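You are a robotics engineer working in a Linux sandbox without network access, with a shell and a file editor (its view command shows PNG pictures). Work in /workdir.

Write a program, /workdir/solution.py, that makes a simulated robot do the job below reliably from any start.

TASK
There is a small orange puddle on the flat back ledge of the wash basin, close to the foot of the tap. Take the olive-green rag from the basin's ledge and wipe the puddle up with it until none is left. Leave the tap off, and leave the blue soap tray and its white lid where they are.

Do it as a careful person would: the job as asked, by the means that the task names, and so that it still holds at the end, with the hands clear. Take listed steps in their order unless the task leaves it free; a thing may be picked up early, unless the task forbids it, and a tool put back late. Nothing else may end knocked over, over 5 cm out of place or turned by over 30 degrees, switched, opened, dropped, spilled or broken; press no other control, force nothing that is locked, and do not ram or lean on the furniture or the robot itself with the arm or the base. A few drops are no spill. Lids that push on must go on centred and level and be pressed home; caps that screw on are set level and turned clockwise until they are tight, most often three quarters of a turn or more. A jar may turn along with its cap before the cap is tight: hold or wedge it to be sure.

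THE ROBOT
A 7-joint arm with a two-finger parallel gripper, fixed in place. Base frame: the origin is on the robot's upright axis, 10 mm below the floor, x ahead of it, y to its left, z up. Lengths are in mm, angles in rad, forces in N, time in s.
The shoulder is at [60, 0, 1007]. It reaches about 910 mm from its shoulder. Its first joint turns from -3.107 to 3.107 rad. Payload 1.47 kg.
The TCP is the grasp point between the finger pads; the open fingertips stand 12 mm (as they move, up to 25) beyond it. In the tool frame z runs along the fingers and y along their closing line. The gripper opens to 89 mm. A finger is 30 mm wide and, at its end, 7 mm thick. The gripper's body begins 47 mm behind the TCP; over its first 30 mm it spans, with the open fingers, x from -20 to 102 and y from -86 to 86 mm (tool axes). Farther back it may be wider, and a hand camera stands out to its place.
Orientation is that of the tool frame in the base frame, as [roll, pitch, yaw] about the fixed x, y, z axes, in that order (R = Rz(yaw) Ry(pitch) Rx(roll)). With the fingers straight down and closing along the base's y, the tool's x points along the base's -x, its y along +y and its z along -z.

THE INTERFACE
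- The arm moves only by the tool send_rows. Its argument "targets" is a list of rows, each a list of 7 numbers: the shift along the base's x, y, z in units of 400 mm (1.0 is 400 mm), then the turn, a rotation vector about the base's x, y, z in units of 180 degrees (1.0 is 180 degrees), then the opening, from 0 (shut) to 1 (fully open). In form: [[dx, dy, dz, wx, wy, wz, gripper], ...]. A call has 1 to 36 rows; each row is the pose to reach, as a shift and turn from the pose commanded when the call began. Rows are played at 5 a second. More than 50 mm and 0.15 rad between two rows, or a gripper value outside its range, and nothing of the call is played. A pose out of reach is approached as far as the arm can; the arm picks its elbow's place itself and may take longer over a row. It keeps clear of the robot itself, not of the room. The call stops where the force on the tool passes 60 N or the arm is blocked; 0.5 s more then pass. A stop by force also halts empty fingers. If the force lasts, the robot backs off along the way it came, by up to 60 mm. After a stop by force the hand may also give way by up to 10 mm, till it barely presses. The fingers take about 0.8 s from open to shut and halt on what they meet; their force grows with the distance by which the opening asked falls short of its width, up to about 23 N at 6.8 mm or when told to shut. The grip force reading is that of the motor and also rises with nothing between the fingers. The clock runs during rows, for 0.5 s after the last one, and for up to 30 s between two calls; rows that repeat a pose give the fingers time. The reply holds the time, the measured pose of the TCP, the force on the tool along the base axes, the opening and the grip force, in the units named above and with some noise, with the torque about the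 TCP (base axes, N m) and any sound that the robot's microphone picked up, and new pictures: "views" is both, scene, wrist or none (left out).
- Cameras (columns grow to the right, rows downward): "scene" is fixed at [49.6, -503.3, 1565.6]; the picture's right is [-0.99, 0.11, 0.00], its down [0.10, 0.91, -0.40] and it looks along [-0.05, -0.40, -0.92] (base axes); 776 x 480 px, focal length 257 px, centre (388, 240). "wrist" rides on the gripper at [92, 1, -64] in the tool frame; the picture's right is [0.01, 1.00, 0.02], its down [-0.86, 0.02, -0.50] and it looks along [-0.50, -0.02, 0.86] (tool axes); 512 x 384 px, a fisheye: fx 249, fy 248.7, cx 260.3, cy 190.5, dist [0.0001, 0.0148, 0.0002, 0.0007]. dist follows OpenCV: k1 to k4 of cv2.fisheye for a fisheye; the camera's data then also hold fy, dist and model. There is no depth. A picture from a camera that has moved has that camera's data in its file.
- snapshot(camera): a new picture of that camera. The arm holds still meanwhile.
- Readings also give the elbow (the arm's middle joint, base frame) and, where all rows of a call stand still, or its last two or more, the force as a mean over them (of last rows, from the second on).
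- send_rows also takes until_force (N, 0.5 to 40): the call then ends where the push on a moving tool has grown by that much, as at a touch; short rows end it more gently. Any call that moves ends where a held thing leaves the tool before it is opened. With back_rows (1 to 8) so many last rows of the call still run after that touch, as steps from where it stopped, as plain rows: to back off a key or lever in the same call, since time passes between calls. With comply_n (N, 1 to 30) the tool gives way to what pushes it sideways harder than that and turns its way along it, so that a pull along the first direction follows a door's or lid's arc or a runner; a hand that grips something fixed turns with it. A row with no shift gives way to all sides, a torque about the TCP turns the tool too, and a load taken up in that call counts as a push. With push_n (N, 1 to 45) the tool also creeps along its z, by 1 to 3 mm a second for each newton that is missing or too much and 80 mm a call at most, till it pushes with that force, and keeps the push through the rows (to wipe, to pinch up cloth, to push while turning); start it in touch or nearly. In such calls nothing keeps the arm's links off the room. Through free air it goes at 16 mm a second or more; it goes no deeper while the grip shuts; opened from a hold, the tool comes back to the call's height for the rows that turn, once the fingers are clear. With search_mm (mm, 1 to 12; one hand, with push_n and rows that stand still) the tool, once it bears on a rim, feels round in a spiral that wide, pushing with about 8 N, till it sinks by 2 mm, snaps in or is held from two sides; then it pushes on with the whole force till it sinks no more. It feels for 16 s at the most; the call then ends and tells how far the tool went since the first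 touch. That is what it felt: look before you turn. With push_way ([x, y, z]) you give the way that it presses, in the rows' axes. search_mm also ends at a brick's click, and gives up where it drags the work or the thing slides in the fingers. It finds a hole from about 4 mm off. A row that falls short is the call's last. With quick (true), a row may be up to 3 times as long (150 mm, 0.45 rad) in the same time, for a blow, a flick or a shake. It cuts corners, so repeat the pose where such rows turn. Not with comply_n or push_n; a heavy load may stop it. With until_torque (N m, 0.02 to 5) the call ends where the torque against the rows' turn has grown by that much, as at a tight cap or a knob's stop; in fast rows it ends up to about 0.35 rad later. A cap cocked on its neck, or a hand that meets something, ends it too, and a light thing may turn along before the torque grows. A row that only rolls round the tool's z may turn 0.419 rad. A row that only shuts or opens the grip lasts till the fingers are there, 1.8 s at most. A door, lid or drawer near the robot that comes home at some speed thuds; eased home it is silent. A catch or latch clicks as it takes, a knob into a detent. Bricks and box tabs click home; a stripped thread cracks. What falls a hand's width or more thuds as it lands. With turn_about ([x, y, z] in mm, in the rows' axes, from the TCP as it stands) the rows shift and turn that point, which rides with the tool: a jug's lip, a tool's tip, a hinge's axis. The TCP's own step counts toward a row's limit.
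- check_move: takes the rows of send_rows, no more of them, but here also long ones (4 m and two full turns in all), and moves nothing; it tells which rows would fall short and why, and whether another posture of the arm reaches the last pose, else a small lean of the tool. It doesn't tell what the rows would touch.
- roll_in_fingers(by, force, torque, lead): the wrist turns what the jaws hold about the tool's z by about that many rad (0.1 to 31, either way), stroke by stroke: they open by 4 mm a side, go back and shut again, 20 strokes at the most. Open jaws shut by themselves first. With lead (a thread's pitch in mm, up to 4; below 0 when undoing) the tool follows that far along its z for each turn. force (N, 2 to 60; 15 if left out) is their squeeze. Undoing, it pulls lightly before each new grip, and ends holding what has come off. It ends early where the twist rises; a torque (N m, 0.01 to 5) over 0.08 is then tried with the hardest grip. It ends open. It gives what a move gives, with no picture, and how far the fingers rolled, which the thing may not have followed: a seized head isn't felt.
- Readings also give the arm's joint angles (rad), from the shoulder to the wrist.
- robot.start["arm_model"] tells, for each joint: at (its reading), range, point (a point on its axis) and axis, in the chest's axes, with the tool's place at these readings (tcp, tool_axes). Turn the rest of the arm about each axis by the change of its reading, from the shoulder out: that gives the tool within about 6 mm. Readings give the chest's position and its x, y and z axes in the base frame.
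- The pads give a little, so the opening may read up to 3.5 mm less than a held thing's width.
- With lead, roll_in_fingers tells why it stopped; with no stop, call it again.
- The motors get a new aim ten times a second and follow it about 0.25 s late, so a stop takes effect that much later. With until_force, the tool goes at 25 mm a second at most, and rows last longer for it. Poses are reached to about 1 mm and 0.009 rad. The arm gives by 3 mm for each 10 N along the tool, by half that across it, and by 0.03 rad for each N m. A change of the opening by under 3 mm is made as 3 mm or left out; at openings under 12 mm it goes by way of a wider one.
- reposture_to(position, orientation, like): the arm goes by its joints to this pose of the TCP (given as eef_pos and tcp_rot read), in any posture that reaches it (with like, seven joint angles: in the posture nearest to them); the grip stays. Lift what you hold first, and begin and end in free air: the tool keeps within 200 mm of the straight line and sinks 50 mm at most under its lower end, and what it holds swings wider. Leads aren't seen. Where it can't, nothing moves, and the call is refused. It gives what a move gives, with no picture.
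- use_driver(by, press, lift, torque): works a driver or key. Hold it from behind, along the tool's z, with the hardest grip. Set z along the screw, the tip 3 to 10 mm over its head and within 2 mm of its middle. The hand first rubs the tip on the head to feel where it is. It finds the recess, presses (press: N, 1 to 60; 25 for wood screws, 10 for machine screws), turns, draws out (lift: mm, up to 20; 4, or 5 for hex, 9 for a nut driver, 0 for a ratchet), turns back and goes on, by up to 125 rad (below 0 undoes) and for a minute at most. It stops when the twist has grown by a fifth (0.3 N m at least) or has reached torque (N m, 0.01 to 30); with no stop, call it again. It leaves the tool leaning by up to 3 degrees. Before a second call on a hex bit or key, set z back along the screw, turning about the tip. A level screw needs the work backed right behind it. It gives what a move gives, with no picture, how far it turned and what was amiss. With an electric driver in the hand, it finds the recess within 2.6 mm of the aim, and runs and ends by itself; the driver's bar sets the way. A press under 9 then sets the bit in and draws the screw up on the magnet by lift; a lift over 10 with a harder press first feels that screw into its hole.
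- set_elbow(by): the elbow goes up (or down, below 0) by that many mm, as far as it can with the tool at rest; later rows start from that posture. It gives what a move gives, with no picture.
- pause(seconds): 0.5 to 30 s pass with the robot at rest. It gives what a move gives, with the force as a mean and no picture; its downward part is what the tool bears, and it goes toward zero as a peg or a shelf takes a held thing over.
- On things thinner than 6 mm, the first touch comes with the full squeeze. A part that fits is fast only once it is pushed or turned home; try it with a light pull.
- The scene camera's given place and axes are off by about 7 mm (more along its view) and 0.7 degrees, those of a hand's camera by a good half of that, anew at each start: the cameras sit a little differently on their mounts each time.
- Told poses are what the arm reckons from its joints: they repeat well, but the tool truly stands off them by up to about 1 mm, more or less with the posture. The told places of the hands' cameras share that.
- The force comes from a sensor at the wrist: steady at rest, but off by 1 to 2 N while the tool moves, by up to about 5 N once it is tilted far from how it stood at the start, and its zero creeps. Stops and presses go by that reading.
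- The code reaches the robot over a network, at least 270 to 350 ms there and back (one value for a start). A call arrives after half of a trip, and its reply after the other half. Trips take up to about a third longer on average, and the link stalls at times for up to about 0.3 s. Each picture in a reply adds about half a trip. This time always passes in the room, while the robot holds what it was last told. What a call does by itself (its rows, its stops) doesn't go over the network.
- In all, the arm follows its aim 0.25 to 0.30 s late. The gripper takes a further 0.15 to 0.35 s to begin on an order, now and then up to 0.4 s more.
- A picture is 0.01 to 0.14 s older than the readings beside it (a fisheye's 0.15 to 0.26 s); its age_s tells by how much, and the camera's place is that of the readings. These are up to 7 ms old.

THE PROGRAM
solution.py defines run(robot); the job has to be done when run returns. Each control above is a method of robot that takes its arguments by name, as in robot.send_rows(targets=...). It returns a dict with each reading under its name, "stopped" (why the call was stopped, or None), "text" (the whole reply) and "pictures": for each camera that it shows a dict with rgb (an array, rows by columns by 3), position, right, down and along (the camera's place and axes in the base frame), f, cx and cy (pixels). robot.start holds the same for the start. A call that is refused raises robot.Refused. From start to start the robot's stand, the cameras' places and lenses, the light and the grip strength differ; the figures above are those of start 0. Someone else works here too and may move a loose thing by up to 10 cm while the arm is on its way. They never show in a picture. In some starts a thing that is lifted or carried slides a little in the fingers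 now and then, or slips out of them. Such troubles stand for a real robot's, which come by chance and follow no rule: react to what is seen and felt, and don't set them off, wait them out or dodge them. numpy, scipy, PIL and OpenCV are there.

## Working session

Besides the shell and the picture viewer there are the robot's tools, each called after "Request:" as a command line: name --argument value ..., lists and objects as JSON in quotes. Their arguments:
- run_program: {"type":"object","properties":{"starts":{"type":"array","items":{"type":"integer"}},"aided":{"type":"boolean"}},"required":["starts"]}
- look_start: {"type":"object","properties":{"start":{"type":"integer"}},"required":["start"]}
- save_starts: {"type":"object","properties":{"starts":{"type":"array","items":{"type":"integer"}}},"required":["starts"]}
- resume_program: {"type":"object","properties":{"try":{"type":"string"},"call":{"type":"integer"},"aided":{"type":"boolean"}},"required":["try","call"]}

Start 0 reads:
time_s: 0.0
eef_pos: [-153.9, -360.0, 1126.5]
tcp_rot: [3.141, 0.0, -3.14]
wrist_force: [0.0, 0.0, 0.0]
moment: [0.0, 0.0, 0.0]
gripper_width: 88.8
finger_force: 0.0
joint angles: [-2.107, -0.183, 0.0, 1.78, 0.0, 1.545, 1.035]
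elbow: [60.9, 1.1, 1305.0]
chest position: [-0.1, 0.0, 1006.9]
chest axes: [[1.0, 0.0001, 0.0], [-0.0001, 1.0, 0.0], [0.0, 0.0, 1.0]]
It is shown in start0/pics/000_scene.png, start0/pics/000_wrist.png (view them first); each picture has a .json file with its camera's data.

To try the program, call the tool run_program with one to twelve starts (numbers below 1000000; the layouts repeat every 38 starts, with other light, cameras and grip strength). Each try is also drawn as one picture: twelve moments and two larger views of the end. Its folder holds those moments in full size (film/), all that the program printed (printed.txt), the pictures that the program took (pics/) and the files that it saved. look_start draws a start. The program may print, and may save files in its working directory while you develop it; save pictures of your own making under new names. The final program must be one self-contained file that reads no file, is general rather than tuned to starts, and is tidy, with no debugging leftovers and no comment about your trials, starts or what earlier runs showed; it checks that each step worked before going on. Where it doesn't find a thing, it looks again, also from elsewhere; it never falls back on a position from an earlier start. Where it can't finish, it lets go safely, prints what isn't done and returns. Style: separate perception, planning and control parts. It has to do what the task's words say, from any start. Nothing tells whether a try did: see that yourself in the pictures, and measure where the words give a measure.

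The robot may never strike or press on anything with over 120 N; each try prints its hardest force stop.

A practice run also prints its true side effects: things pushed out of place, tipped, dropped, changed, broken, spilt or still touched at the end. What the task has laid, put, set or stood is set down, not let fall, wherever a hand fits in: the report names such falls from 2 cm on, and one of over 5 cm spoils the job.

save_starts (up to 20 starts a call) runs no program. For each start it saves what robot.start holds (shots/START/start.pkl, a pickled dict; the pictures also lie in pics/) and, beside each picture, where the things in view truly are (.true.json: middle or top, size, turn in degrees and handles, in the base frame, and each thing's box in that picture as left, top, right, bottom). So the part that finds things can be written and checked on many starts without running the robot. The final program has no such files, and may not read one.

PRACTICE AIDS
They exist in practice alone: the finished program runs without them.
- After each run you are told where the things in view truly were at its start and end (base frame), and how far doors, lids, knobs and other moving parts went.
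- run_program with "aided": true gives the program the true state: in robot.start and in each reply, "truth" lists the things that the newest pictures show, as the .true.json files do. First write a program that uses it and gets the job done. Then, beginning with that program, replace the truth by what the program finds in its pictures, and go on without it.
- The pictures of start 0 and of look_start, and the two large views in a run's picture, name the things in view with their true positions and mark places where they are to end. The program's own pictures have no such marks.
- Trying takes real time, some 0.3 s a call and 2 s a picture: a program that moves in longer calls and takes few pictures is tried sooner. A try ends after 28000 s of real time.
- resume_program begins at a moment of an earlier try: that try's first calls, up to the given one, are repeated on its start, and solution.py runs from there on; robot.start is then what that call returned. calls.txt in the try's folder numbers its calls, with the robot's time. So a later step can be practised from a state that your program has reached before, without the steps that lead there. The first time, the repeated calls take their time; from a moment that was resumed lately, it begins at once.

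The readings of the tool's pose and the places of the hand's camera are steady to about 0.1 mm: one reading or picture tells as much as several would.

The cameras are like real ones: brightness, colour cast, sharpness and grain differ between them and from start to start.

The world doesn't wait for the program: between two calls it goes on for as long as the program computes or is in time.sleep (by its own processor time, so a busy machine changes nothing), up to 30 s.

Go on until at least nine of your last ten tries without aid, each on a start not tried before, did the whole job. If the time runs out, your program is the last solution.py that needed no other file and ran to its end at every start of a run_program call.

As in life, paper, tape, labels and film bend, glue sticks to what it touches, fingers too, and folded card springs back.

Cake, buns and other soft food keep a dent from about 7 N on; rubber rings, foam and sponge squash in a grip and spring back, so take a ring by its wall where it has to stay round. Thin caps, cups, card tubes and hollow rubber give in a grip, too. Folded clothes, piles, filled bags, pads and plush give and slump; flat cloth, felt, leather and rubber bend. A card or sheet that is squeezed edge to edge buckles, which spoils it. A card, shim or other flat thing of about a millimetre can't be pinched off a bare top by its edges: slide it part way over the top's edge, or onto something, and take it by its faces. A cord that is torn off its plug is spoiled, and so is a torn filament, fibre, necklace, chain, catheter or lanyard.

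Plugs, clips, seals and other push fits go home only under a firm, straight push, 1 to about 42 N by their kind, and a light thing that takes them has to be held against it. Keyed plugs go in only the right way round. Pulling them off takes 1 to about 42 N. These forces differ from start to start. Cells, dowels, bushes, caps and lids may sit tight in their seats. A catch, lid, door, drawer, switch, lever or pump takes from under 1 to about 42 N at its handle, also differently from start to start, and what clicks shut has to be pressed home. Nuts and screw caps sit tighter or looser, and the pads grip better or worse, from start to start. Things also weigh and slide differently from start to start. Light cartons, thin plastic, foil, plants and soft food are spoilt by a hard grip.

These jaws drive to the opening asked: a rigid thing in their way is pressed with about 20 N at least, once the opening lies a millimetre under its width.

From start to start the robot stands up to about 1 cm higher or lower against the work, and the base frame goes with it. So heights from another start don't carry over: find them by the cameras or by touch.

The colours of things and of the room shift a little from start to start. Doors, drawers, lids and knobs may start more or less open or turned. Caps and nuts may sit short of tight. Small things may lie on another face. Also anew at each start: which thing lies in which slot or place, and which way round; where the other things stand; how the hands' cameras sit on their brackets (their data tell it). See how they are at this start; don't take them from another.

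```bash
cd /workdir; ls -laR . | head -50; cat start0/pics/*.json; nproc; free -g; python3 -V; pip list 2>/dev/null
```

```text
.:
total 16
drwxr-xr-x  4 agent agent 4096 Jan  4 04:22 .
drwxr-xr-x 22 root  root  4096 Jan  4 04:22 ..
drwxr-xr-x  2 agent agent 4096 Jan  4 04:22 pics
drwxr-xr-x  3 agent agent 4096 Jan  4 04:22 start0

./pics:
total 8
drwxr-xr-x 2 agent agent 4096 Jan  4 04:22 .
drwxr-xr-x 4 agent agent 4096 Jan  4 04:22 ..

./start0:
total 12
drwxr-xr-x 3 agent agent 4096 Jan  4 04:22 .
drwxr-xr-x 4 agent agent 4096 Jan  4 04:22 ..
drwxr-xr-x 2 agent agent 4096 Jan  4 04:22 pics

./start0/pics:
total 748
drwxr-xr-x 2 agent agent   4096 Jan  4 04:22 .
drwxr-xr-x 3 agent agent   4096 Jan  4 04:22 ..
-rw-r--r-- 1 agent agent    196 Jan  1  1970 000_scene.json
-rw-r--r-- 1 agent agent 447704 Jan  1  1970 000_scene.png
-rw-r--r-- 1 agent agent    275 Jan  1  1970 000_wrist.json
-rw-r--r-- 1 agent agent 295987 Jan  1  1970 000_wrist.png
{"position": [49.6, -503.3, 1565.6], "right": [-0.9936, 0.1129, 0.0], "down": [0.1035, 0.9106, -0.4001], "along": [-0.0452, -0.3975, -0.9165], "f": 257.4, "cx": 388.0, "cy": 240.0, "age_s": 0.039}{"position": [-246.4, -360.0, 1190.5], "right": [-0.0065, 0.9997, -0.0216], "down": [0.8639, 0.0165, 0.5034], "along": [0.5036, -0.0153, -0.8638], "f": 249.0, "cx": 260.3, "cy": 190.5, "fy": 248.7, "dist": [0.0001, 0.0148, 0.0002, 0.0007], "model": "fisheye", "age_s": 0.186}2
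               total        used        free      shared  buff/cache   available
Mem:               3           0           3           0           0           3
Swap:              0           0           0
Python 3.13.15
```

View /workdir/start0/pics/000_scene.png

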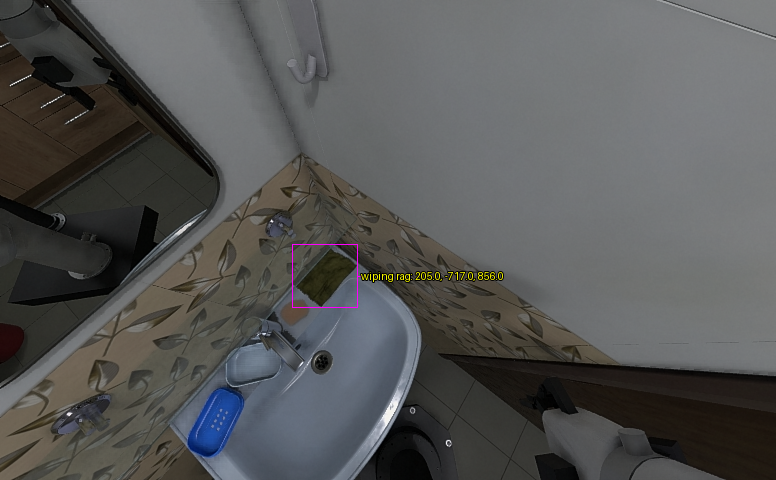

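View /workdir/start0/pics/000_wrist.png

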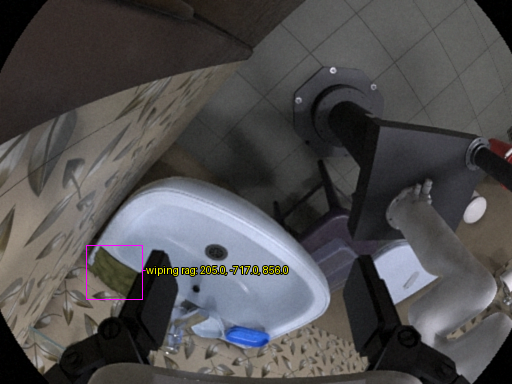

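Request:
save_starts --starts '[0,1,2,3,4,5,6,7,8,9,10,11,12,13,14,15,16,17,18,19]'

```text
shots/0: start.pkl, pics/000_scene.true.json, pics/000_wrist.true.json
shots/1: start.pkl, pics/000_scene.true.json, pics/000_wrist.true.json
shots/2: start.pkl, pics/000_scene.true.json, pics/000_wrist.true.json
shots/3: start.pkl, pics/000_scene.true.json, pics/000_wrist.true.json
shots/4: start.pkl, pics/000_scene.true.json, pics/000_wrist.true.json
shots/5: start.pkl, pics/000_scene.true.json, pics/000_wrist.true.json
shots/6: start.pkl, pics/000_scene.true.json, pics/000_wrist.true.json
shots/7: start.pkl, pics/000_scene.true.json, pics/000_wrist.true.json
shots/8: start.pkl, pics/000_scene.true.json, pics/000_wrist.true.json
shots/9: start.pkl, pics/000_scene.true.json, pics/000_wrist.true.json
shots/10: start.pkl, pics/000_scene.true.json, pics/000_wrist.true.json
shots/11: start.pkl, pics/000_scene.true.json, pics/000_wrist.true.json
shots/12: start.pkl, pics/000_scene.true.json, pics/000_wrist.true.json
shots/13: start.pkl, pics/000_scene.true.json, pics/000_wrist.true.json
shots/14: start.pkl, pics/000_scene.true.json, pics/000_wrist.true.json
shots/15: start.pkl, pics/000_scene.true.json, pics/000_wrist.true.json
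shots/16: start.pkl, pics/000_scene.true.json, pics/000_wrist.true.json
shots/17: start.pkl, pics/000_scene.true.json, pics/000_wrist.true.json
shots/18: start.pkl, pics/000_scene.true.json, pics/000_wrist.true.json
shots/19: start.pkl, pics/000_scene.true.json, pics/000_wrist.true.json
```

```bash
cd /workdir; ls -R shots | head -30; cat shots/0/pics/*.true.json; python3 -c "
import pickle
d=pickle.load(open('shots/0/start.pkl','rb'))
for k,v in d.items():
    if k!='pictures': print(k, v)
for k,v in d['pictures'].items(): print(k,{a:b for a,b in v.items() if a!='rgb'})
import cv2, scipy, numpy; print(cv2.__version__, scipy.__version__, numpy.__version__)
"
```

```text
shots:
0
1
10
11
12
13
14
15
16
17
18
19
2
3
4
5
6
7
8
9

shots/0:
pics
start.pkl

shots/0/pics:
000_scene.json
000_scene.png
000_scene.true.json
{"time_s": 0.0, "things": [{"name": "wiping rag", "centre": [205.0, -717.0, 856.0], "corners": [[190.0, -800.0, 872.0], [293.0, -695.0, 870.0], [214.0, -624.0, 852.0], [109.0, -731.0, 853.0]], "top_z": 880.0, "own_corners": [[293.0, -695.0, 870.0], [190.0, -800.0, 872.0], [187.0, -797.0, 866.0], [291.0, -695.0, 872.0]], "lies_open": 0.48, "box": [292, 244, 357, 307]}]}{"time_s": 0.0, "things": [{"name": "wiping rag", "centre": [205.0, -717.0, 856.0], "corners": [[190.0, -800.0, 872.0], [293.0, -695.0, 870.0], [214.0, -624.0, 852.0], [109.0, -731.0, 853.0]], "top_z": 880.0, "own_corners": [[293.0, -695.0, 870.0], [190.0, -800.0, 872.0], [187.0, -797.0, 866.0], [291.0, -695.0, 872.0]], "lies_open": 0.48, "box": [86, 245, 142, 299]}]}stopped None
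text time_s: 0.0
eef_pos: [-153.9, -360.0, 1126.5]
tcp_rot: [3.141, 0.0, -3.14]
wrist_force: [0.0, 0.0, 0.0]
moment: [0.0, 0.0, 0.0]
gripper_width: 88.8
finger_force: 0.0
joint angles: [-2.107, -0.183, 0.0, 1.78, 0.0, 1.545, 1.035]
elbow: [60.9, 1.1, 1305.0]
chest position: [-0.1, 0.0, 1006.9]
chest axes: [[1.0, 0.0001, 0.0], [-0.0001, 1.0, 0.0], [0.0, 0.0, 1.0]]
time_s 0.0
eef_pos [-153.9, -360.0, 1126.5]
tcp_rot [3.141, 0.0, -3.14]
wrist_force [0.0, 0.0, 0.0]
moment [0.0, 0.0, 0.0]
gripper_width 88.8
finger_force 0.0
joint angles [-2.107, -0.183, 0.0, 1.78, 0.0, 1.545, 1.035]
elbow [60.9, 1.1, 1305.0]
chest position [-0.1, 0.0, 1006.9]
chest axes [[1.0, 0.0001, 0.0], [-0.0001, 1.0, 0.0], [0.0, 0.0, 1.0]]
arm_model {'at': [-2.10626, -0.18274, -0.00017, 1.77971, -0.00035, 1.54462, 1.03428], 'range': [[-3.05433, 3.05433], [-2.02458, 2.05949], [-3.05433, 3.05433], [-0.05236, 3.15905], [-3.05433, 3.05433], [-1.65806, 3.10669], [-3.05433, 3.05433]], 'point': [[60.0, 0.0, 0.0], [60.0, 0.0, 0.0], [87.2, 45.8, 288.1], [60.8, 1.4, 297.7], [-115.0, -294.8, 366.2], [-115.0, -294.8, 366.2], [-153.8, -360.1, 269.2]], 'axis': [[0.0, 0.0, 1.0], [0.86, -0.5103, 0.0], [0.0927, 0.1562, 0.9834], [0.86, -0.5104, 0.0], [-0.5102, -0.8597, -0.0262], [0.86, -0.5104, -0.0003], [-0.0003, 0.0001, -1.0]], 'slides': [False, False, False, False, False, False, False], 'tcp': [-153.8, -360.1, 119.4], 'tool_axes': [[-1.0, -0.0008, 0.0003], [-0.0008, 1.0, 0.0001], [-0.0003, 0.0001, -1.0]]}
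scene {'position': array([  49.6, -503.3, 1565.6]), 'right': array([-0.9936,  0.1129,  0.    ]), 'down': array([ 0.1035,  0.9106, -0.4001]), 'along': array([-0.0452, -0.3975, -0.9165]), 'f': 257.4, 'cx': 388.0, 'cy': 240.0, 'age_s': 0.039}
wrist {'position': array([-246.4, -360. , 1190.5]), 'right': array([-0.0065,  0.9997, -0.0216]), 'down': array([0.8639, 0.0165, 0.5034]), 'along': array([ 0.5036, -0.0153, -0.8638]), 'f': 249.0, 'cx': 260.3, 'cy': 190.5, 'fy': 248.7, 'dist': array([0.0001, 0.0148, 0.0002, 0.0007]), 'model': 'fisheye', 'age_s': 0.186}
4.12.0 1.16.1 2.3.5
```

Request:
save_starts --starts '[20,21,22,23,24,25]'

```text
shots/20: start.pkl, pics/000_scene.true.json, pics/000_wrist.true.json
shots/21: start.pkl, pics/000_scene.true.json, pics/000_wrist.true.json
shots/22: start.pkl, pics/000_scene.true.json, pics/000_wrist.true.json
shots/23: start.pkl, pics/000_scene.true.json, pics/000_wrist.true.json
shots/24: start.pkl, pics/000_scene.true.json, pics/000_wrist.true.json
shots/25: start.pkl, pics/000_scene.true.json, pics/000_wrist.true.json
```

```bash
cd /workdir; mkdir -p dev; cat > dev/mont.py <<'E'
import pickle,json,cv2,numpy as np,sys
ims=[]
for s in range(20):
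    d=pickle.load(open(f'shots/{s}/start.pkl','rb'))
    t=json.load(open(f'shots/{s}/pics/000_scene.true.json'))['things']
    p=d['pictures']['scene']
    print(s,d['eef_pos'],d['tcp_rot'],p['position'],p['along'],p['f'],p['rgb'].shape,[(x['name'],x['centre'],x.get('top_z'),x.get('lies_open'),x['corners']) for x in t])
    im=cv2.resize(p['rgb'][:,:,::-1],(388,240),interpolation=cv2.INTER_AREA).copy()
    cv2.putText(im,str(s),(5,20),0,0.7,(0,255,255),2)
    ims.append(im)
cv2.imwrite('dev/m.png',np.vstack([np.hstack(ims[i*4:i*4+4]) for i in range(5)]))
E
python3 dev/mont.py
python3 -c "
import pickle,cv2
d=pickle.load(open('shots/0/start.pkl','rb'))
im=d['pictures']['scene']['rgb'][220:480,150:440,::-1]
cv2.imwrite('dev/z.png',cv2.resize(im,None,fx=4,fy=4,interpolation=cv2.INTER_CUBIC))"
```

```text
0 [-153.9, -360.0, 1126.5] [3.141, 0.0, -3.14] [  49.6 -503.3 1565.6] [-0.0452 -0.3975 -0.9165] 257.4 (480, 776, 3) [('wiping rag', [205.0, -717.0, 856.0], 880.0, 0.48, [[190.0, -800.0, 872.0], [293.0, -695.0, 870.0], [214.0, -624.0, 852.0], [109.0, -731.0, 853.0]])]
1 [-199.0, -392.4, 1112.2] [3.141, 0.0, -3.142] [ 219.8 -498.1 1547.6] [-0.0345  0.2343 -0.9716] 308.6 (480, 776, 3) [('wiping rag', [161.0, -782.0, 838.0], 863.0, 0.48, [[139.0, -864.0, 855.0], [251.0, -768.0, 852.0], [178.0, -691.0, 834.0], [65.0, -789.0, 835.0]])]Traceback (most recent call last):
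  File "/workdir/dev/mont.py", line 7, in <module>
    print(s,d['eef_pos'],d['tcp_rot'],p['position'],p['along'],p['f'],p['rgb'].shape,[(x['name'],x['centre'],x.get('top_z'),x.get('lies_open'),x['corners']) for x in t])
                                                                                                                                               ~^^^^^^^^^^^
KeyError: 'corners'
```

View /workdir/dev/m.png

```text
The path /workdir/dev/m.png does not exist. Please provide a valid path.
```

View /workdir/dev/z.png

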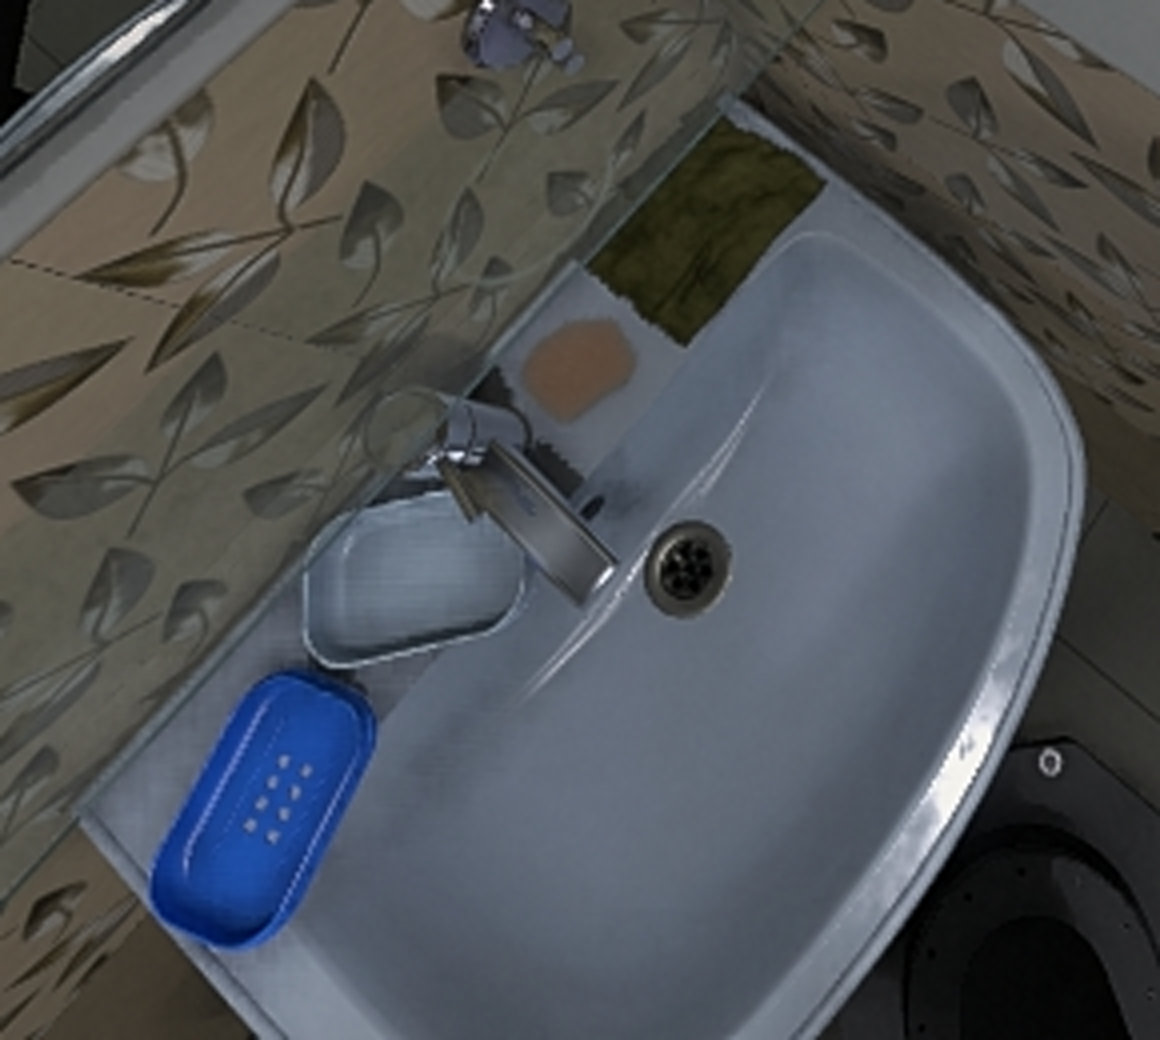

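```bash
cd /workdir; sed -i "s/x\['corners'\]/x.get('corners')/" dev/mont.py; python3 dev/mont.py; cat shots/2/pics/*.true.json
```

```text
0 [-153.9, -360.0, 1126.5] [3.141, 0.0, -3.14] [  49.6 -503.3 1565.6] [-0.0452 -0.3975 -0.9165] 257.4 (480, 776, 3) [('wiping rag', [205.0, -717.0, 856.0], 880.0, 0.48, [[190.0, -800.0, 872.0], [293.0, -695.0, 870.0], [214.0, -624.0, 852.0], [109.0, -731.0, 853.0]])]
1 [-199.0, -392.4, 1112.2] [3.141, 0.0, -3.142] [ 219.8 -498.1 1547.6] [-0.0345  0.2343 -0.9716] 308.6 (480, 776, 3) [('wiping rag', [161.0, -782.0, 838.0], 863.0, 0.48, [[139.0, -864.0, 855.0], [251.0, -768.0, 852.0], [178.0, -691.0, 834.0], [65.0, -789.0, 835.0]])]
2 [24.9, -422.9, 1085.0] [-3.142, 0.0, -3.142] [ 396.9  494.5 1391.2] [-0.3811 -0.676  -0.6307] 296.3 (480, 776, 3) [('wiping rag', [171.0, -787.0, 839.0], 863.0, 0.48, [[153.0, -870.0, 856.0], [260.0, -767.0, 853.0], [183.0, -695.0, 835.0], [75.0, -799.0, 836.0]]), ('basin tap', [305.0, -650.0, 942.0], None, None, None), ('soap case lid', [352.0, -581.0, 849.0], None, None, None)]
3 [99.9, -444.6, 1100.4] [-3.141, 0.0, 3.142] [ 398.6  643.5 1561.5] [-0.174  -0.7948 -0.5814] 320.2 (480, 776, 3) [('wiping rag', [222.0, -755.0, 849.0], 873.0, 0.48, [[210.0, -839.0, 865.0], [310.0, -729.0, 863.0], [229.0, -662.0, 845.0], [127.0, -772.0, 846.0]]), ('basin tap', [348.0, -609.0, 952.0], None, None, None), ('soap case lid', [388.0, -535.0, 858.0], None, None, None), ('soap case', [464.0, -428.0, 854.0], None, None, None)]
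4 [199.4, -357.7, 1113.6] [3.142, -0.002, 3.14] [ 398.6  642.1 1406.8] [-0.1736 -0.9691 -0.1753] 370.6 (480, 776, 3) [('wiping rag', [713.0, -343.0, 851.0], 875.0, 0.48, [[759.0, -414.0, 867.0], [762.0, -266.0, 865.0], [656.0, -269.0, 847.0], [653.0, -419.0, 848.0]])]
5 [400.6, -129.9, 1118.1] [-3.141, 0.0, 3.142] [  51.1  642.  1566.1] [ 0.1336 -0.9752 -0.1762] 288.6 (480, 776, 3) [('wiping rag', [662.0, -460.0, 850.0], 875.0, 0.48, [[704.0, -534.0, 867.0], [716.0, -387.0, 864.0], [610.0, -383.0, 846.0], [599.0, -533.0, 847.0]]), ('basin tap', [672.0, -269.0, 953.0], None, None, None), ('soap case', [651.0, -55.0, 855.0], None, None, None), ('soap case lid', [659.0, -182.0, 859.0], None, None, None)]
6 [81.4, -487.5, 1074.4] [-3.141, 0.0, 3.14] [ 397.3  495.5 1565.9] [-0.3231 -0.5529 -0.768 ] 339.6 (480, 776, 3) [('wiping rag', [223.0, -734.0, 855.0], 879.0, 0.48, [[207.0, -817.0, 871.0], [311.0, -713.0, 869.0], [233.0, -641.0, 851.0], [127.0, -748.0, 852.0]]), ('basin tap', [355.0, -595.0, 958.0], None, None, None), ('soap case lid', [399.0, -522.0, 864.0], None, None, None)]
7 [91.1, -432.7, 1077.2] [-3.142, 0.0, 3.141] [ 397.4  643.9 1553.1] [-0.3196 -0.7437 -0.5871] 359.7 (480, 776, 3) [('wiping rag', [254.0, -724.0, 840.0], 865.0, 0.48, [[243.0, -808.0, 857.0], [340.0, -697.0, 855.0], [258.0, -631.0, 836.0], [159.0, -744.0, 838.0]]), ('basin tap', [377.0, -577.0, 944.0], None, None, None), ('soap case lid', [418.0, -498.0, 850.0], None, None, None)]
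8 [185.2, -344.9, 1085.7] [3.14, 0.0, -3.141] [  55.   645.3 1391.3] [ 0.6085 -0.5732 -0.5488] 399.4 (480, 776, 3) [('wiping rag', [659.0, -362.0, 838.0], 863.0, 0.48, [[706.0, -433.0, 855.0], [706.0, -285.0, 853.0], [601.0, -290.0, 834.0], [601.0, -440.0, 835.0]])]
9 [408.7, -230.8, 1107.1] [3.141, 0.0, -3.141] [  49.9  641.9 1396.7] [-0.0119 -0.9854 -0.1698] 379.6 (480, 776, 3) [('wiping rag', [683.0, -275.0, 841.0], 865.0, 0.48, [[733.0, -344.0, 857.0], [727.0, -196.0, 855.0], [622.0, -205.0, 837.0], [628.0, -355.0, 838.0]]), ('basin tap', [670.0, -84.0, 944.0], None, None, None), ('soap case lid', [641.0, -8.0, 850.0], None, None, None)]
10 [492.8, -185.0, 1151.5] [3.142, 0.0, 3.142] [ 220.3  644.6 1557. ] [ 0.0391 -0.6511 -0.758 ] 313.5 (480, 776, 3) [('wiping rag', [256.0, -692.0, 846.0], 870.0, 0.48, [[247.0, -776.0, 862.0], [342.0, -663.0, 860.0], [259.0, -599.0, 842.0], [162.0, -713.0, 843.0]]), ('soap case', [479.0, -350.0, 851.0], None, None, None), ('soap case lid', [413.0, -471.0, 855.0], None, None, None), ('basin tap', [376.0, -542.0, 949.0], None, None, None)]
11 [371.0, 125.4, 1138.8] [-3.142, 0.0, 3.14] [  55.3  495.4 1390.1] [ 0.6482 -0.5633 -0.5124] 374.6 (480, 776, 3) [('wiping rag', [724.0, -333.0, 837.0], 861.0, 0.48, [[777.0, -400.0, 853.0], [766.0, -252.0, 851.0], [661.0, -265.0, 833.0], [672.0, -415.0, 834.0]]), ('soap case', [646.0, 62.0, 842.0], None, None, None)]
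12 [358.4, 320.6, 1117.0] [3.142, 0.002, -3.14] [  53.   642.6 1409.3] [ 0.3687 -0.9078 -0.2   ] 328.0 (480, 776, 3) [('wiping rag', [767.0, 183.0, 854.0], 878.0, 0.48, [[850.0, 164.0, 870.0], [749.0, 272.0, 868.0], [675.0, 197.0, 849.0], [778.0, 87.0, 851.0]]), ('soap case', [458.0, 443.0, 859.0], None, None, None), ('basin tap', [632.0, 320.0, 957.0], None, None, None), ('soap case lid', [559.0, 370.0, 863.0], None, None, None)]
13 [388.5, -255.1, 1073.1] [3.142, 0.0, 3.141] [  50.6  493.3 1392.9] [ 0.0757 -0.822  -0.5644] 315.3 (480, 776, 3) [('wiping rag', [235.0, -717.0, 840.0], 865.0, 0.48, [[223.0, -801.0, 857.0], [322.0, -692.0, 854.0], [241.0, -624.0, 836.0], [140.0, -736.0, 837.0]]), ('soap case', [466.0, -384.0, 845.0], None, None, None), ('soap case lid', [395.0, -502.0, 849.0], None, None, None), ('basin tap', [360.0, -572.0, 943.0], None, None, None)]
14 [25.6, -429.4, 1088.7] [3.138, 0.0, -3.142] [ 399.3  492.  1569.1] [-0.0872 -0.9772 -0.1938] 395.7 (480, 776, 3) [('wiping rag', [209.0, -748.0, 853.0], 878.0, 0.48, [[191.0, -831.0, 870.0], [298.0, -729.0, 868.0], [222.0, -656.0, 849.0], [113.0, -759.0, 850.0]]), ('basin tap', [345.0, -612.0, 956.0], None, None, None), ('soap case lid', [392.0, -546.0, 863.0], None, None, None)]
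15 [-89.6, -381.2, 1106.5] [-3.142, 0.0, -3.142] [ 217.1 -501.8 1552.2] [-0.355  -0.2216 -0.9082] 319.6 (480, 776, 3) [('wiping rag', [271.0, -711.0, 842.0], 867.0, 0.48, [[262.0, -795.0, 859.0], [357.0, -682.0, 856.0], [273.0, -618.0, 838.0], [177.0, -733.0, 839.0]])]
16 [-65.2, -365.6, 1062.3] [3.142, 0.0, 3.142] [  49.6 -498.8 1396.6] [-0.0488  0.1418 -0.9887] 269.5 (480, 776, 3) [('wiping rag', [114.0, -795.0, 847.0], 872.0, 0.48, [[89.0, -876.0, 864.0], [205.0, -783.0, 862.0], [135.0, -704.0, 843.0], [18.0, -797.0, 844.0]])]
17 [-71.3, -385.0, 1156.3] [-3.141, 0.0, -3.142] [ 394.5  495.4 1564.3] [-0.674  -0.5644 -0.4766] 321.7 (480, 776, 3) [('wiping rag', [258.0, -739.0, 851.0], 875.0, 0.48, [[243.0, -823.0, 867.0], [346.0, -717.0, 865.0], [267.0, -646.0, 847.0], [162.0, -754.0, 848.0]])]
18 [82.7, -474.6, 1149.8] [3.141, 0.0, 3.142] [ 398.9  492.6 1555.1] [-0.1284 -0.9025 -0.4111] 368.4 (480, 776, 3) [('wiping rag', [103.0, -808.0, 841.0], 866.0, 0.48, [[78.0, -889.0, 858.0], [193.0, -796.0, 855.0], [123.0, -717.0, 837.0], [6.0, -812.0, 838.0]]), ('basin tap', [248.0, -683.0, 944.0], None, None, None), ('soap case lid', [295.0, -621.0, 850.0], None, None, None), ('soap case', [378.0, -517.0, 846.0], None, None, None)]
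19 [52.3, -366.4, 1145.1] [3.141, -0.002, -3.14] [ 395.2  494.6 1550.4] [-0.5857 -0.6603 -0.47  ] 331.3 (480, 776, 3) [('wiping rag', [131.0, -736.0, 837.0], 861.0, 0.48, [[108.0, -817.0, 853.0], [221.0, -722.0, 851.0], [149.0, -644.0, 833.0], [35.0, -741.0, 834.0]]), ('basin tap', [275.0, -608.0, 940.0], None, None, None), ('soap case lid', [328.0, -536.0, 846.0], None, None, None)]
{"time_s": 0.0, "things": [{"name": "wiping rag", "centre": [171.0, -787.0, 839.0], "corners": [[153.0, -870.0, 856.0], [260.0, -767.0, 853.0], [183.0, -695.0, 835.0], [75.0, -799.0, 836.0]], "top_z": 863.0, "own_corners": [[260.0, -767.0, 853.0], [153.0, -870.0, 856.0], [151.0, -866.0, 849.0], [257.0, -768.0, 855.0]], "lies_open": 0.48, "box": [272, 152, 311, 173]}, {"name": "basin tap", "centre": [305.0, -650.0, 942.0], "handles": [[307.0, -651.0, 943.0]], "moves": "turns", "axis": [0.0, 0.0, 1.0], "pivot": [307.0, -651.0, 933.0], "now": 0.0, "shut_open": [0.0, 90.0], "box": [251, 151, 272, 165]}, {"name": "soap case lid", "centre": [352.0, -581.0, 849.0], "size": [128.0, 85.0, 30.0], "yaw": 170.0, "tilt": 180, "foot_top_z": [833.0, 864.0], "box": [236, 181, 275, 200]}]}{"time_s": 0.0, "things": [{"name": "wiping rag", "centre": [171.0, -787.0, 839.0], "corners": [[153.0, -870.0, 856.0], [260.0, -767.0, 853.0], [183.0, -695.0, 835.0], [75.0, -799.0, 836.0]], "top_z": 863.0, "own_corners": [[260.0, -767.0, 853.0], [153.0, -870.0, 856.0], [151.0, -866.0, 849.0], [257.0, -768.0, 855.0]], "lies_open": 0.48, "box": [42, 146, 110, 231]}, {"name": "basin tap", "centre": [305.0, -650.0, 942.0], "handles": [[307.0, -651.0, 943.0]], "moves": "turns", "axis": [0.0, 0.0, 1.0], "pivot": [307.0, -651.0, 933.0], "now": 0.0, "shut_open": [0.0, 90.0]}, {"name": "soap case lid", "centre": [352.0, -581.0, 849.0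], "size": [128.0, 85.0, 30.0], "yaw": 170.0, "tilt": 180, "foot_top_z": [833.0, 864.0], "box": [170, 241, 202, 287]}]}
```

View /workdir/dev/m.png

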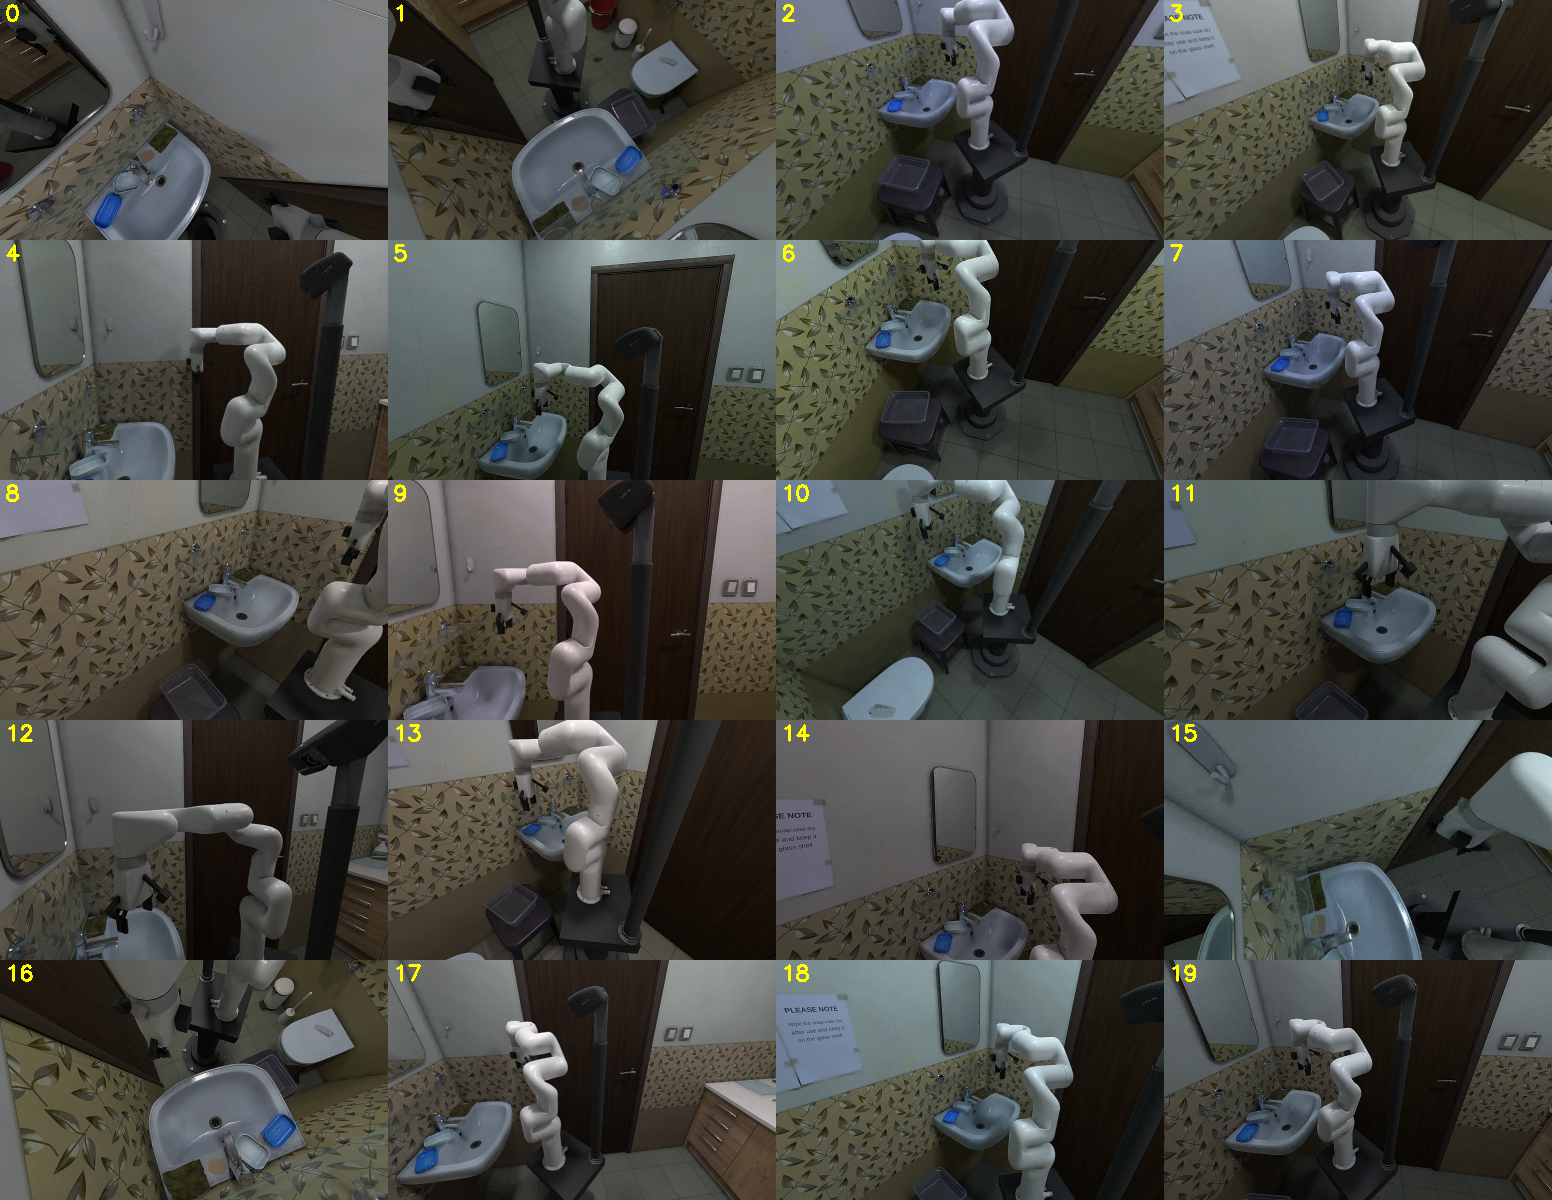

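```bash
cd /workdir; cat > dev/mont2.py <<'E'
import pickle,json,cv2,numpy as np,sys
ims=[]
for s in range(20):
    d=pickle.load(open(f'shots/{s}/start.pkl','rb'))
    p=d['pictures']['wrist']
    im=cv2.resize(p['rgb'][:,:,::-1],(384,288),interpolation=cv2.INTER_AREA).copy()
    cv2.putText(im,str(s),(5,20),0,0.7,(0,255,255),2)
    ims.append(im)
    print(s,np.round(p['position']-d['eef_pos'],1),p['along'],p['f'],p['rgb'].shape, d['joint angles'])
cv2.imwrite('dev/m.png',np.vstack([np.hstack(ims[i*4:i*4+4]) for i in range(5)]))
E
python3 dev/mont2.py
```

```text
0 [-92.5   0.   64. ] [ 0.5036 -0.0153 -0.8638] 249.0 (384, 512, 3) [-2.107, -0.183, 0.0, 1.78, 0.0, 1.545, 1.035]
1 [-85.5  -6.7  63.1] [ 0.4725 -0.0466 -0.8801] 249.3 (384, 512, 3) [-2.154, -0.016, 0.0, 1.642, 0.0, 1.515, 0.988]
2 [-85.3  -4.9  62. ] [ 5.678e-01  5.000e-04 -8.232e-01] 239.7 (384, 512, 3) [-1.646, -0.183, -0.007, 1.899, -0.002, 1.426, 1.489]
3 [-90.3  -4.   65.8] [ 0.4594  0.0299 -0.8878] 227.1 (384, 512, 3) [-1.452, -0.103, -0.026, 1.773, -0.003, 1.471, 1.663]
4 [-91.5   2.7  67.2] [ 0.518  -0.041  -0.8544] 242.4 (384, 512, 3) [-1.194, -0.307, -0.003, 1.934, -0.002, 1.515, 1.946]
5 [-86.6   5.7  67.7] [ 0.5357  0.0606 -0.8422] 265.3 (384, 512, 3) [-0.628, -0.379, 0.204, 1.972, 0.075, 1.539, 2.702]
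6 [-88.4  -6.3  62.7] [ 0.4445  0.0178 -0.8956] 227.9 (384, 512, 3) [-1.511, 0.031, -0.016, 1.696, 0.0, 1.414, 1.616]
7 [-83.2   5.5  61.5] [ 0.5088 -0.0141 -0.8607] 265.3 (384, 512, 3) [-1.48, -0.154, -0.017, 1.892, -0.003, 1.403, 1.646]
8 [-90.4  -5.3  66.2] [ 0.476   0.0602 -0.8773] 250.7 (384, 512, 3) [-1.222, -0.375, 0.0, 2.072, 0.0, 1.447, 1.92]
9 [-90.2   4.2  67.2] [ 0.5294 -0.0637 -0.846 ] 256.6 (384, 512, 3) [-0.714, -0.197, 0.113, 1.848, 0.023, 1.491, 2.538]
10 [-90.6  -2.2  64.3] [ 0.5368  0.02   -0.8435] 249.7 (384, 512, 3) [-0.307, 0.019, -0.098, 1.487, 0.002, 1.637, 2.735]
11 [-86.   -3.   62.4] [ 0.5738  0.042  -0.8179] 236.2 (384, 512, 3) [1.21, -0.567, -0.553, 1.965, -0.288, 1.667, -2.44]
12 [-95.5  -4.3  67. ] [ 0.5316 -0.0275 -0.8465] 257.8 (384, 512, 3) [0.801, -0.126, 0.019, 1.749, 0.002, 1.517, -2.323]
13 [-89.7  -5.7  66.3] [ 0.5573 -0.0683 -0.8275] 230.4 (384, 512, 3) [-0.675, -0.215, 0.014, 1.965, 0.003, 1.391, 2.478]
14 [-91.7   1.1  63.5] [ 0.53   -0.029  -0.8476] 229.7 (384, 512, 3) [-1.651, -0.157, 0.0, 1.862, 0.0, 1.44, 1.492]
15 [-91.2   0.3  68.2] [ 0.4756 -0.0235 -0.8793] 254.7 (384, 512, 3) [-1.93, -0.225, -0.012, 1.878, -0.003, 1.487, 1.199]
16 [-86.4  -5.1  66.3] [ 0.5584  0.0561 -0.8277] 242.5 (384, 512, 3) [-1.897, -0.314, -0.002, 2.086, -0.002, 1.368, 1.243]
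17 [-86.3  -6.6  64.1] [ 0.5474 -0.025  -0.8365] 239.9 (384, 512, 3) [-1.899, -0.197, 0.0, 1.707, 0.0, 1.634, 1.241]
18 [-88.9   1.7  68.3] [ 0.5814  0.0629 -0.8112] 238.5 (384, 512, 3) [-1.527, 0.033, 0.003, 1.475, 0.0, 1.634, 1.618]
19 [-86.7  -1.2  66.8] [ 0.4404  0.0355 -0.8971] 234.5 (384, 512, 3) [-1.571, -0.342, -0.016, 1.873, -0.007, 1.611, 1.553]
```

View /workdir/dev/m.png

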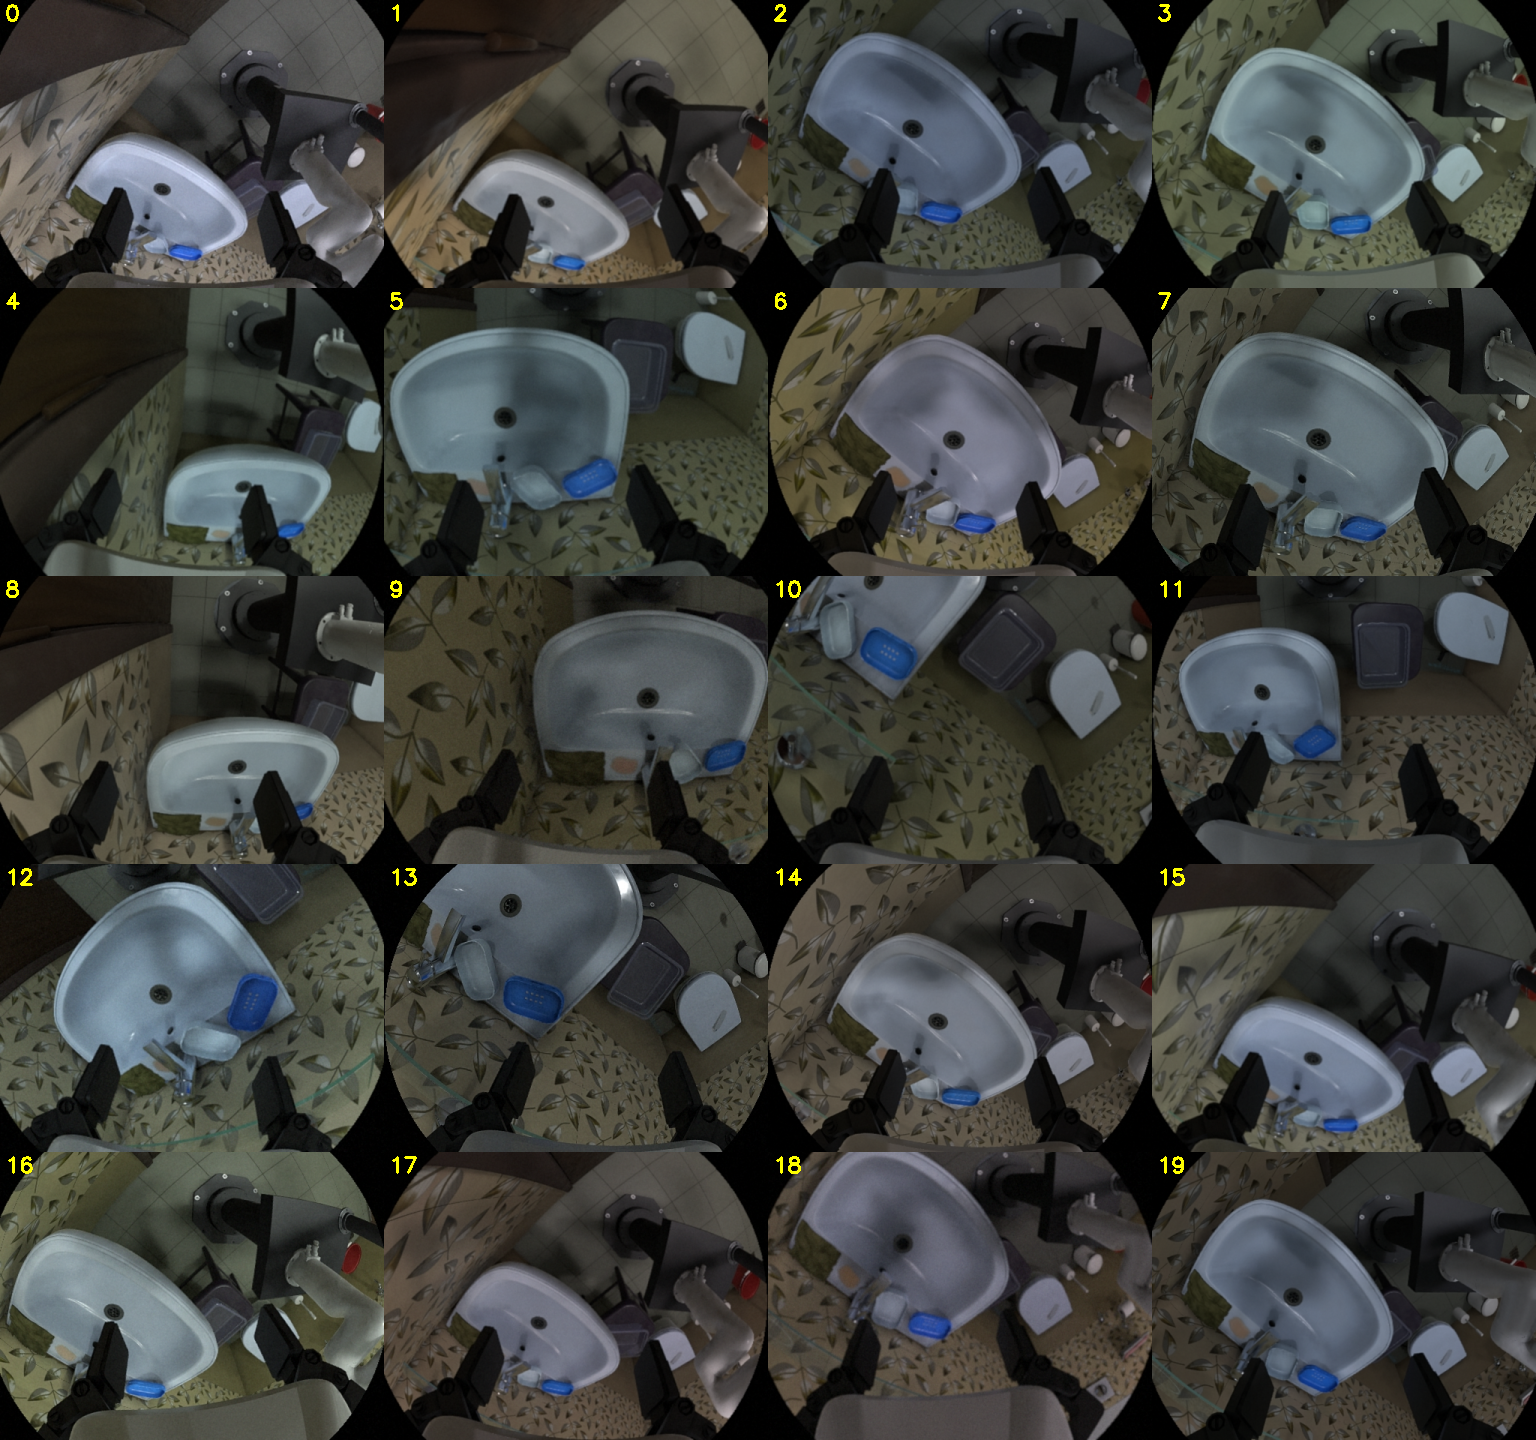

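Request:
look_start --start 8

```text
time_s: 0.0
eef_pos: [185.2, -344.9, 1085.7]
tcp_rot: [3.14, 0.0, -3.141]
wrist_force: [0.0, 0.0, 0.0]
moment: [0.0, 0.0, 0.0]
gripper_width: 88.7
finger_force: 0.0
joint angles: [-1.222, -0.375, 0.0, 2.072, 0.0, 1.447, 1.92]
elbow: [40.1, 55.1, 1299.1]
chest position: [0.0, -0.0, 1007.0]
chest axes: [[1.0, 0.0001, 0.0], [-0.0001, 1.0, 0.0], [0.0, 0.0, 1.0]]
pictures: runs/003_start8/pics/000_scene.png, runs/003_start8/pics/000_wrist.png
```

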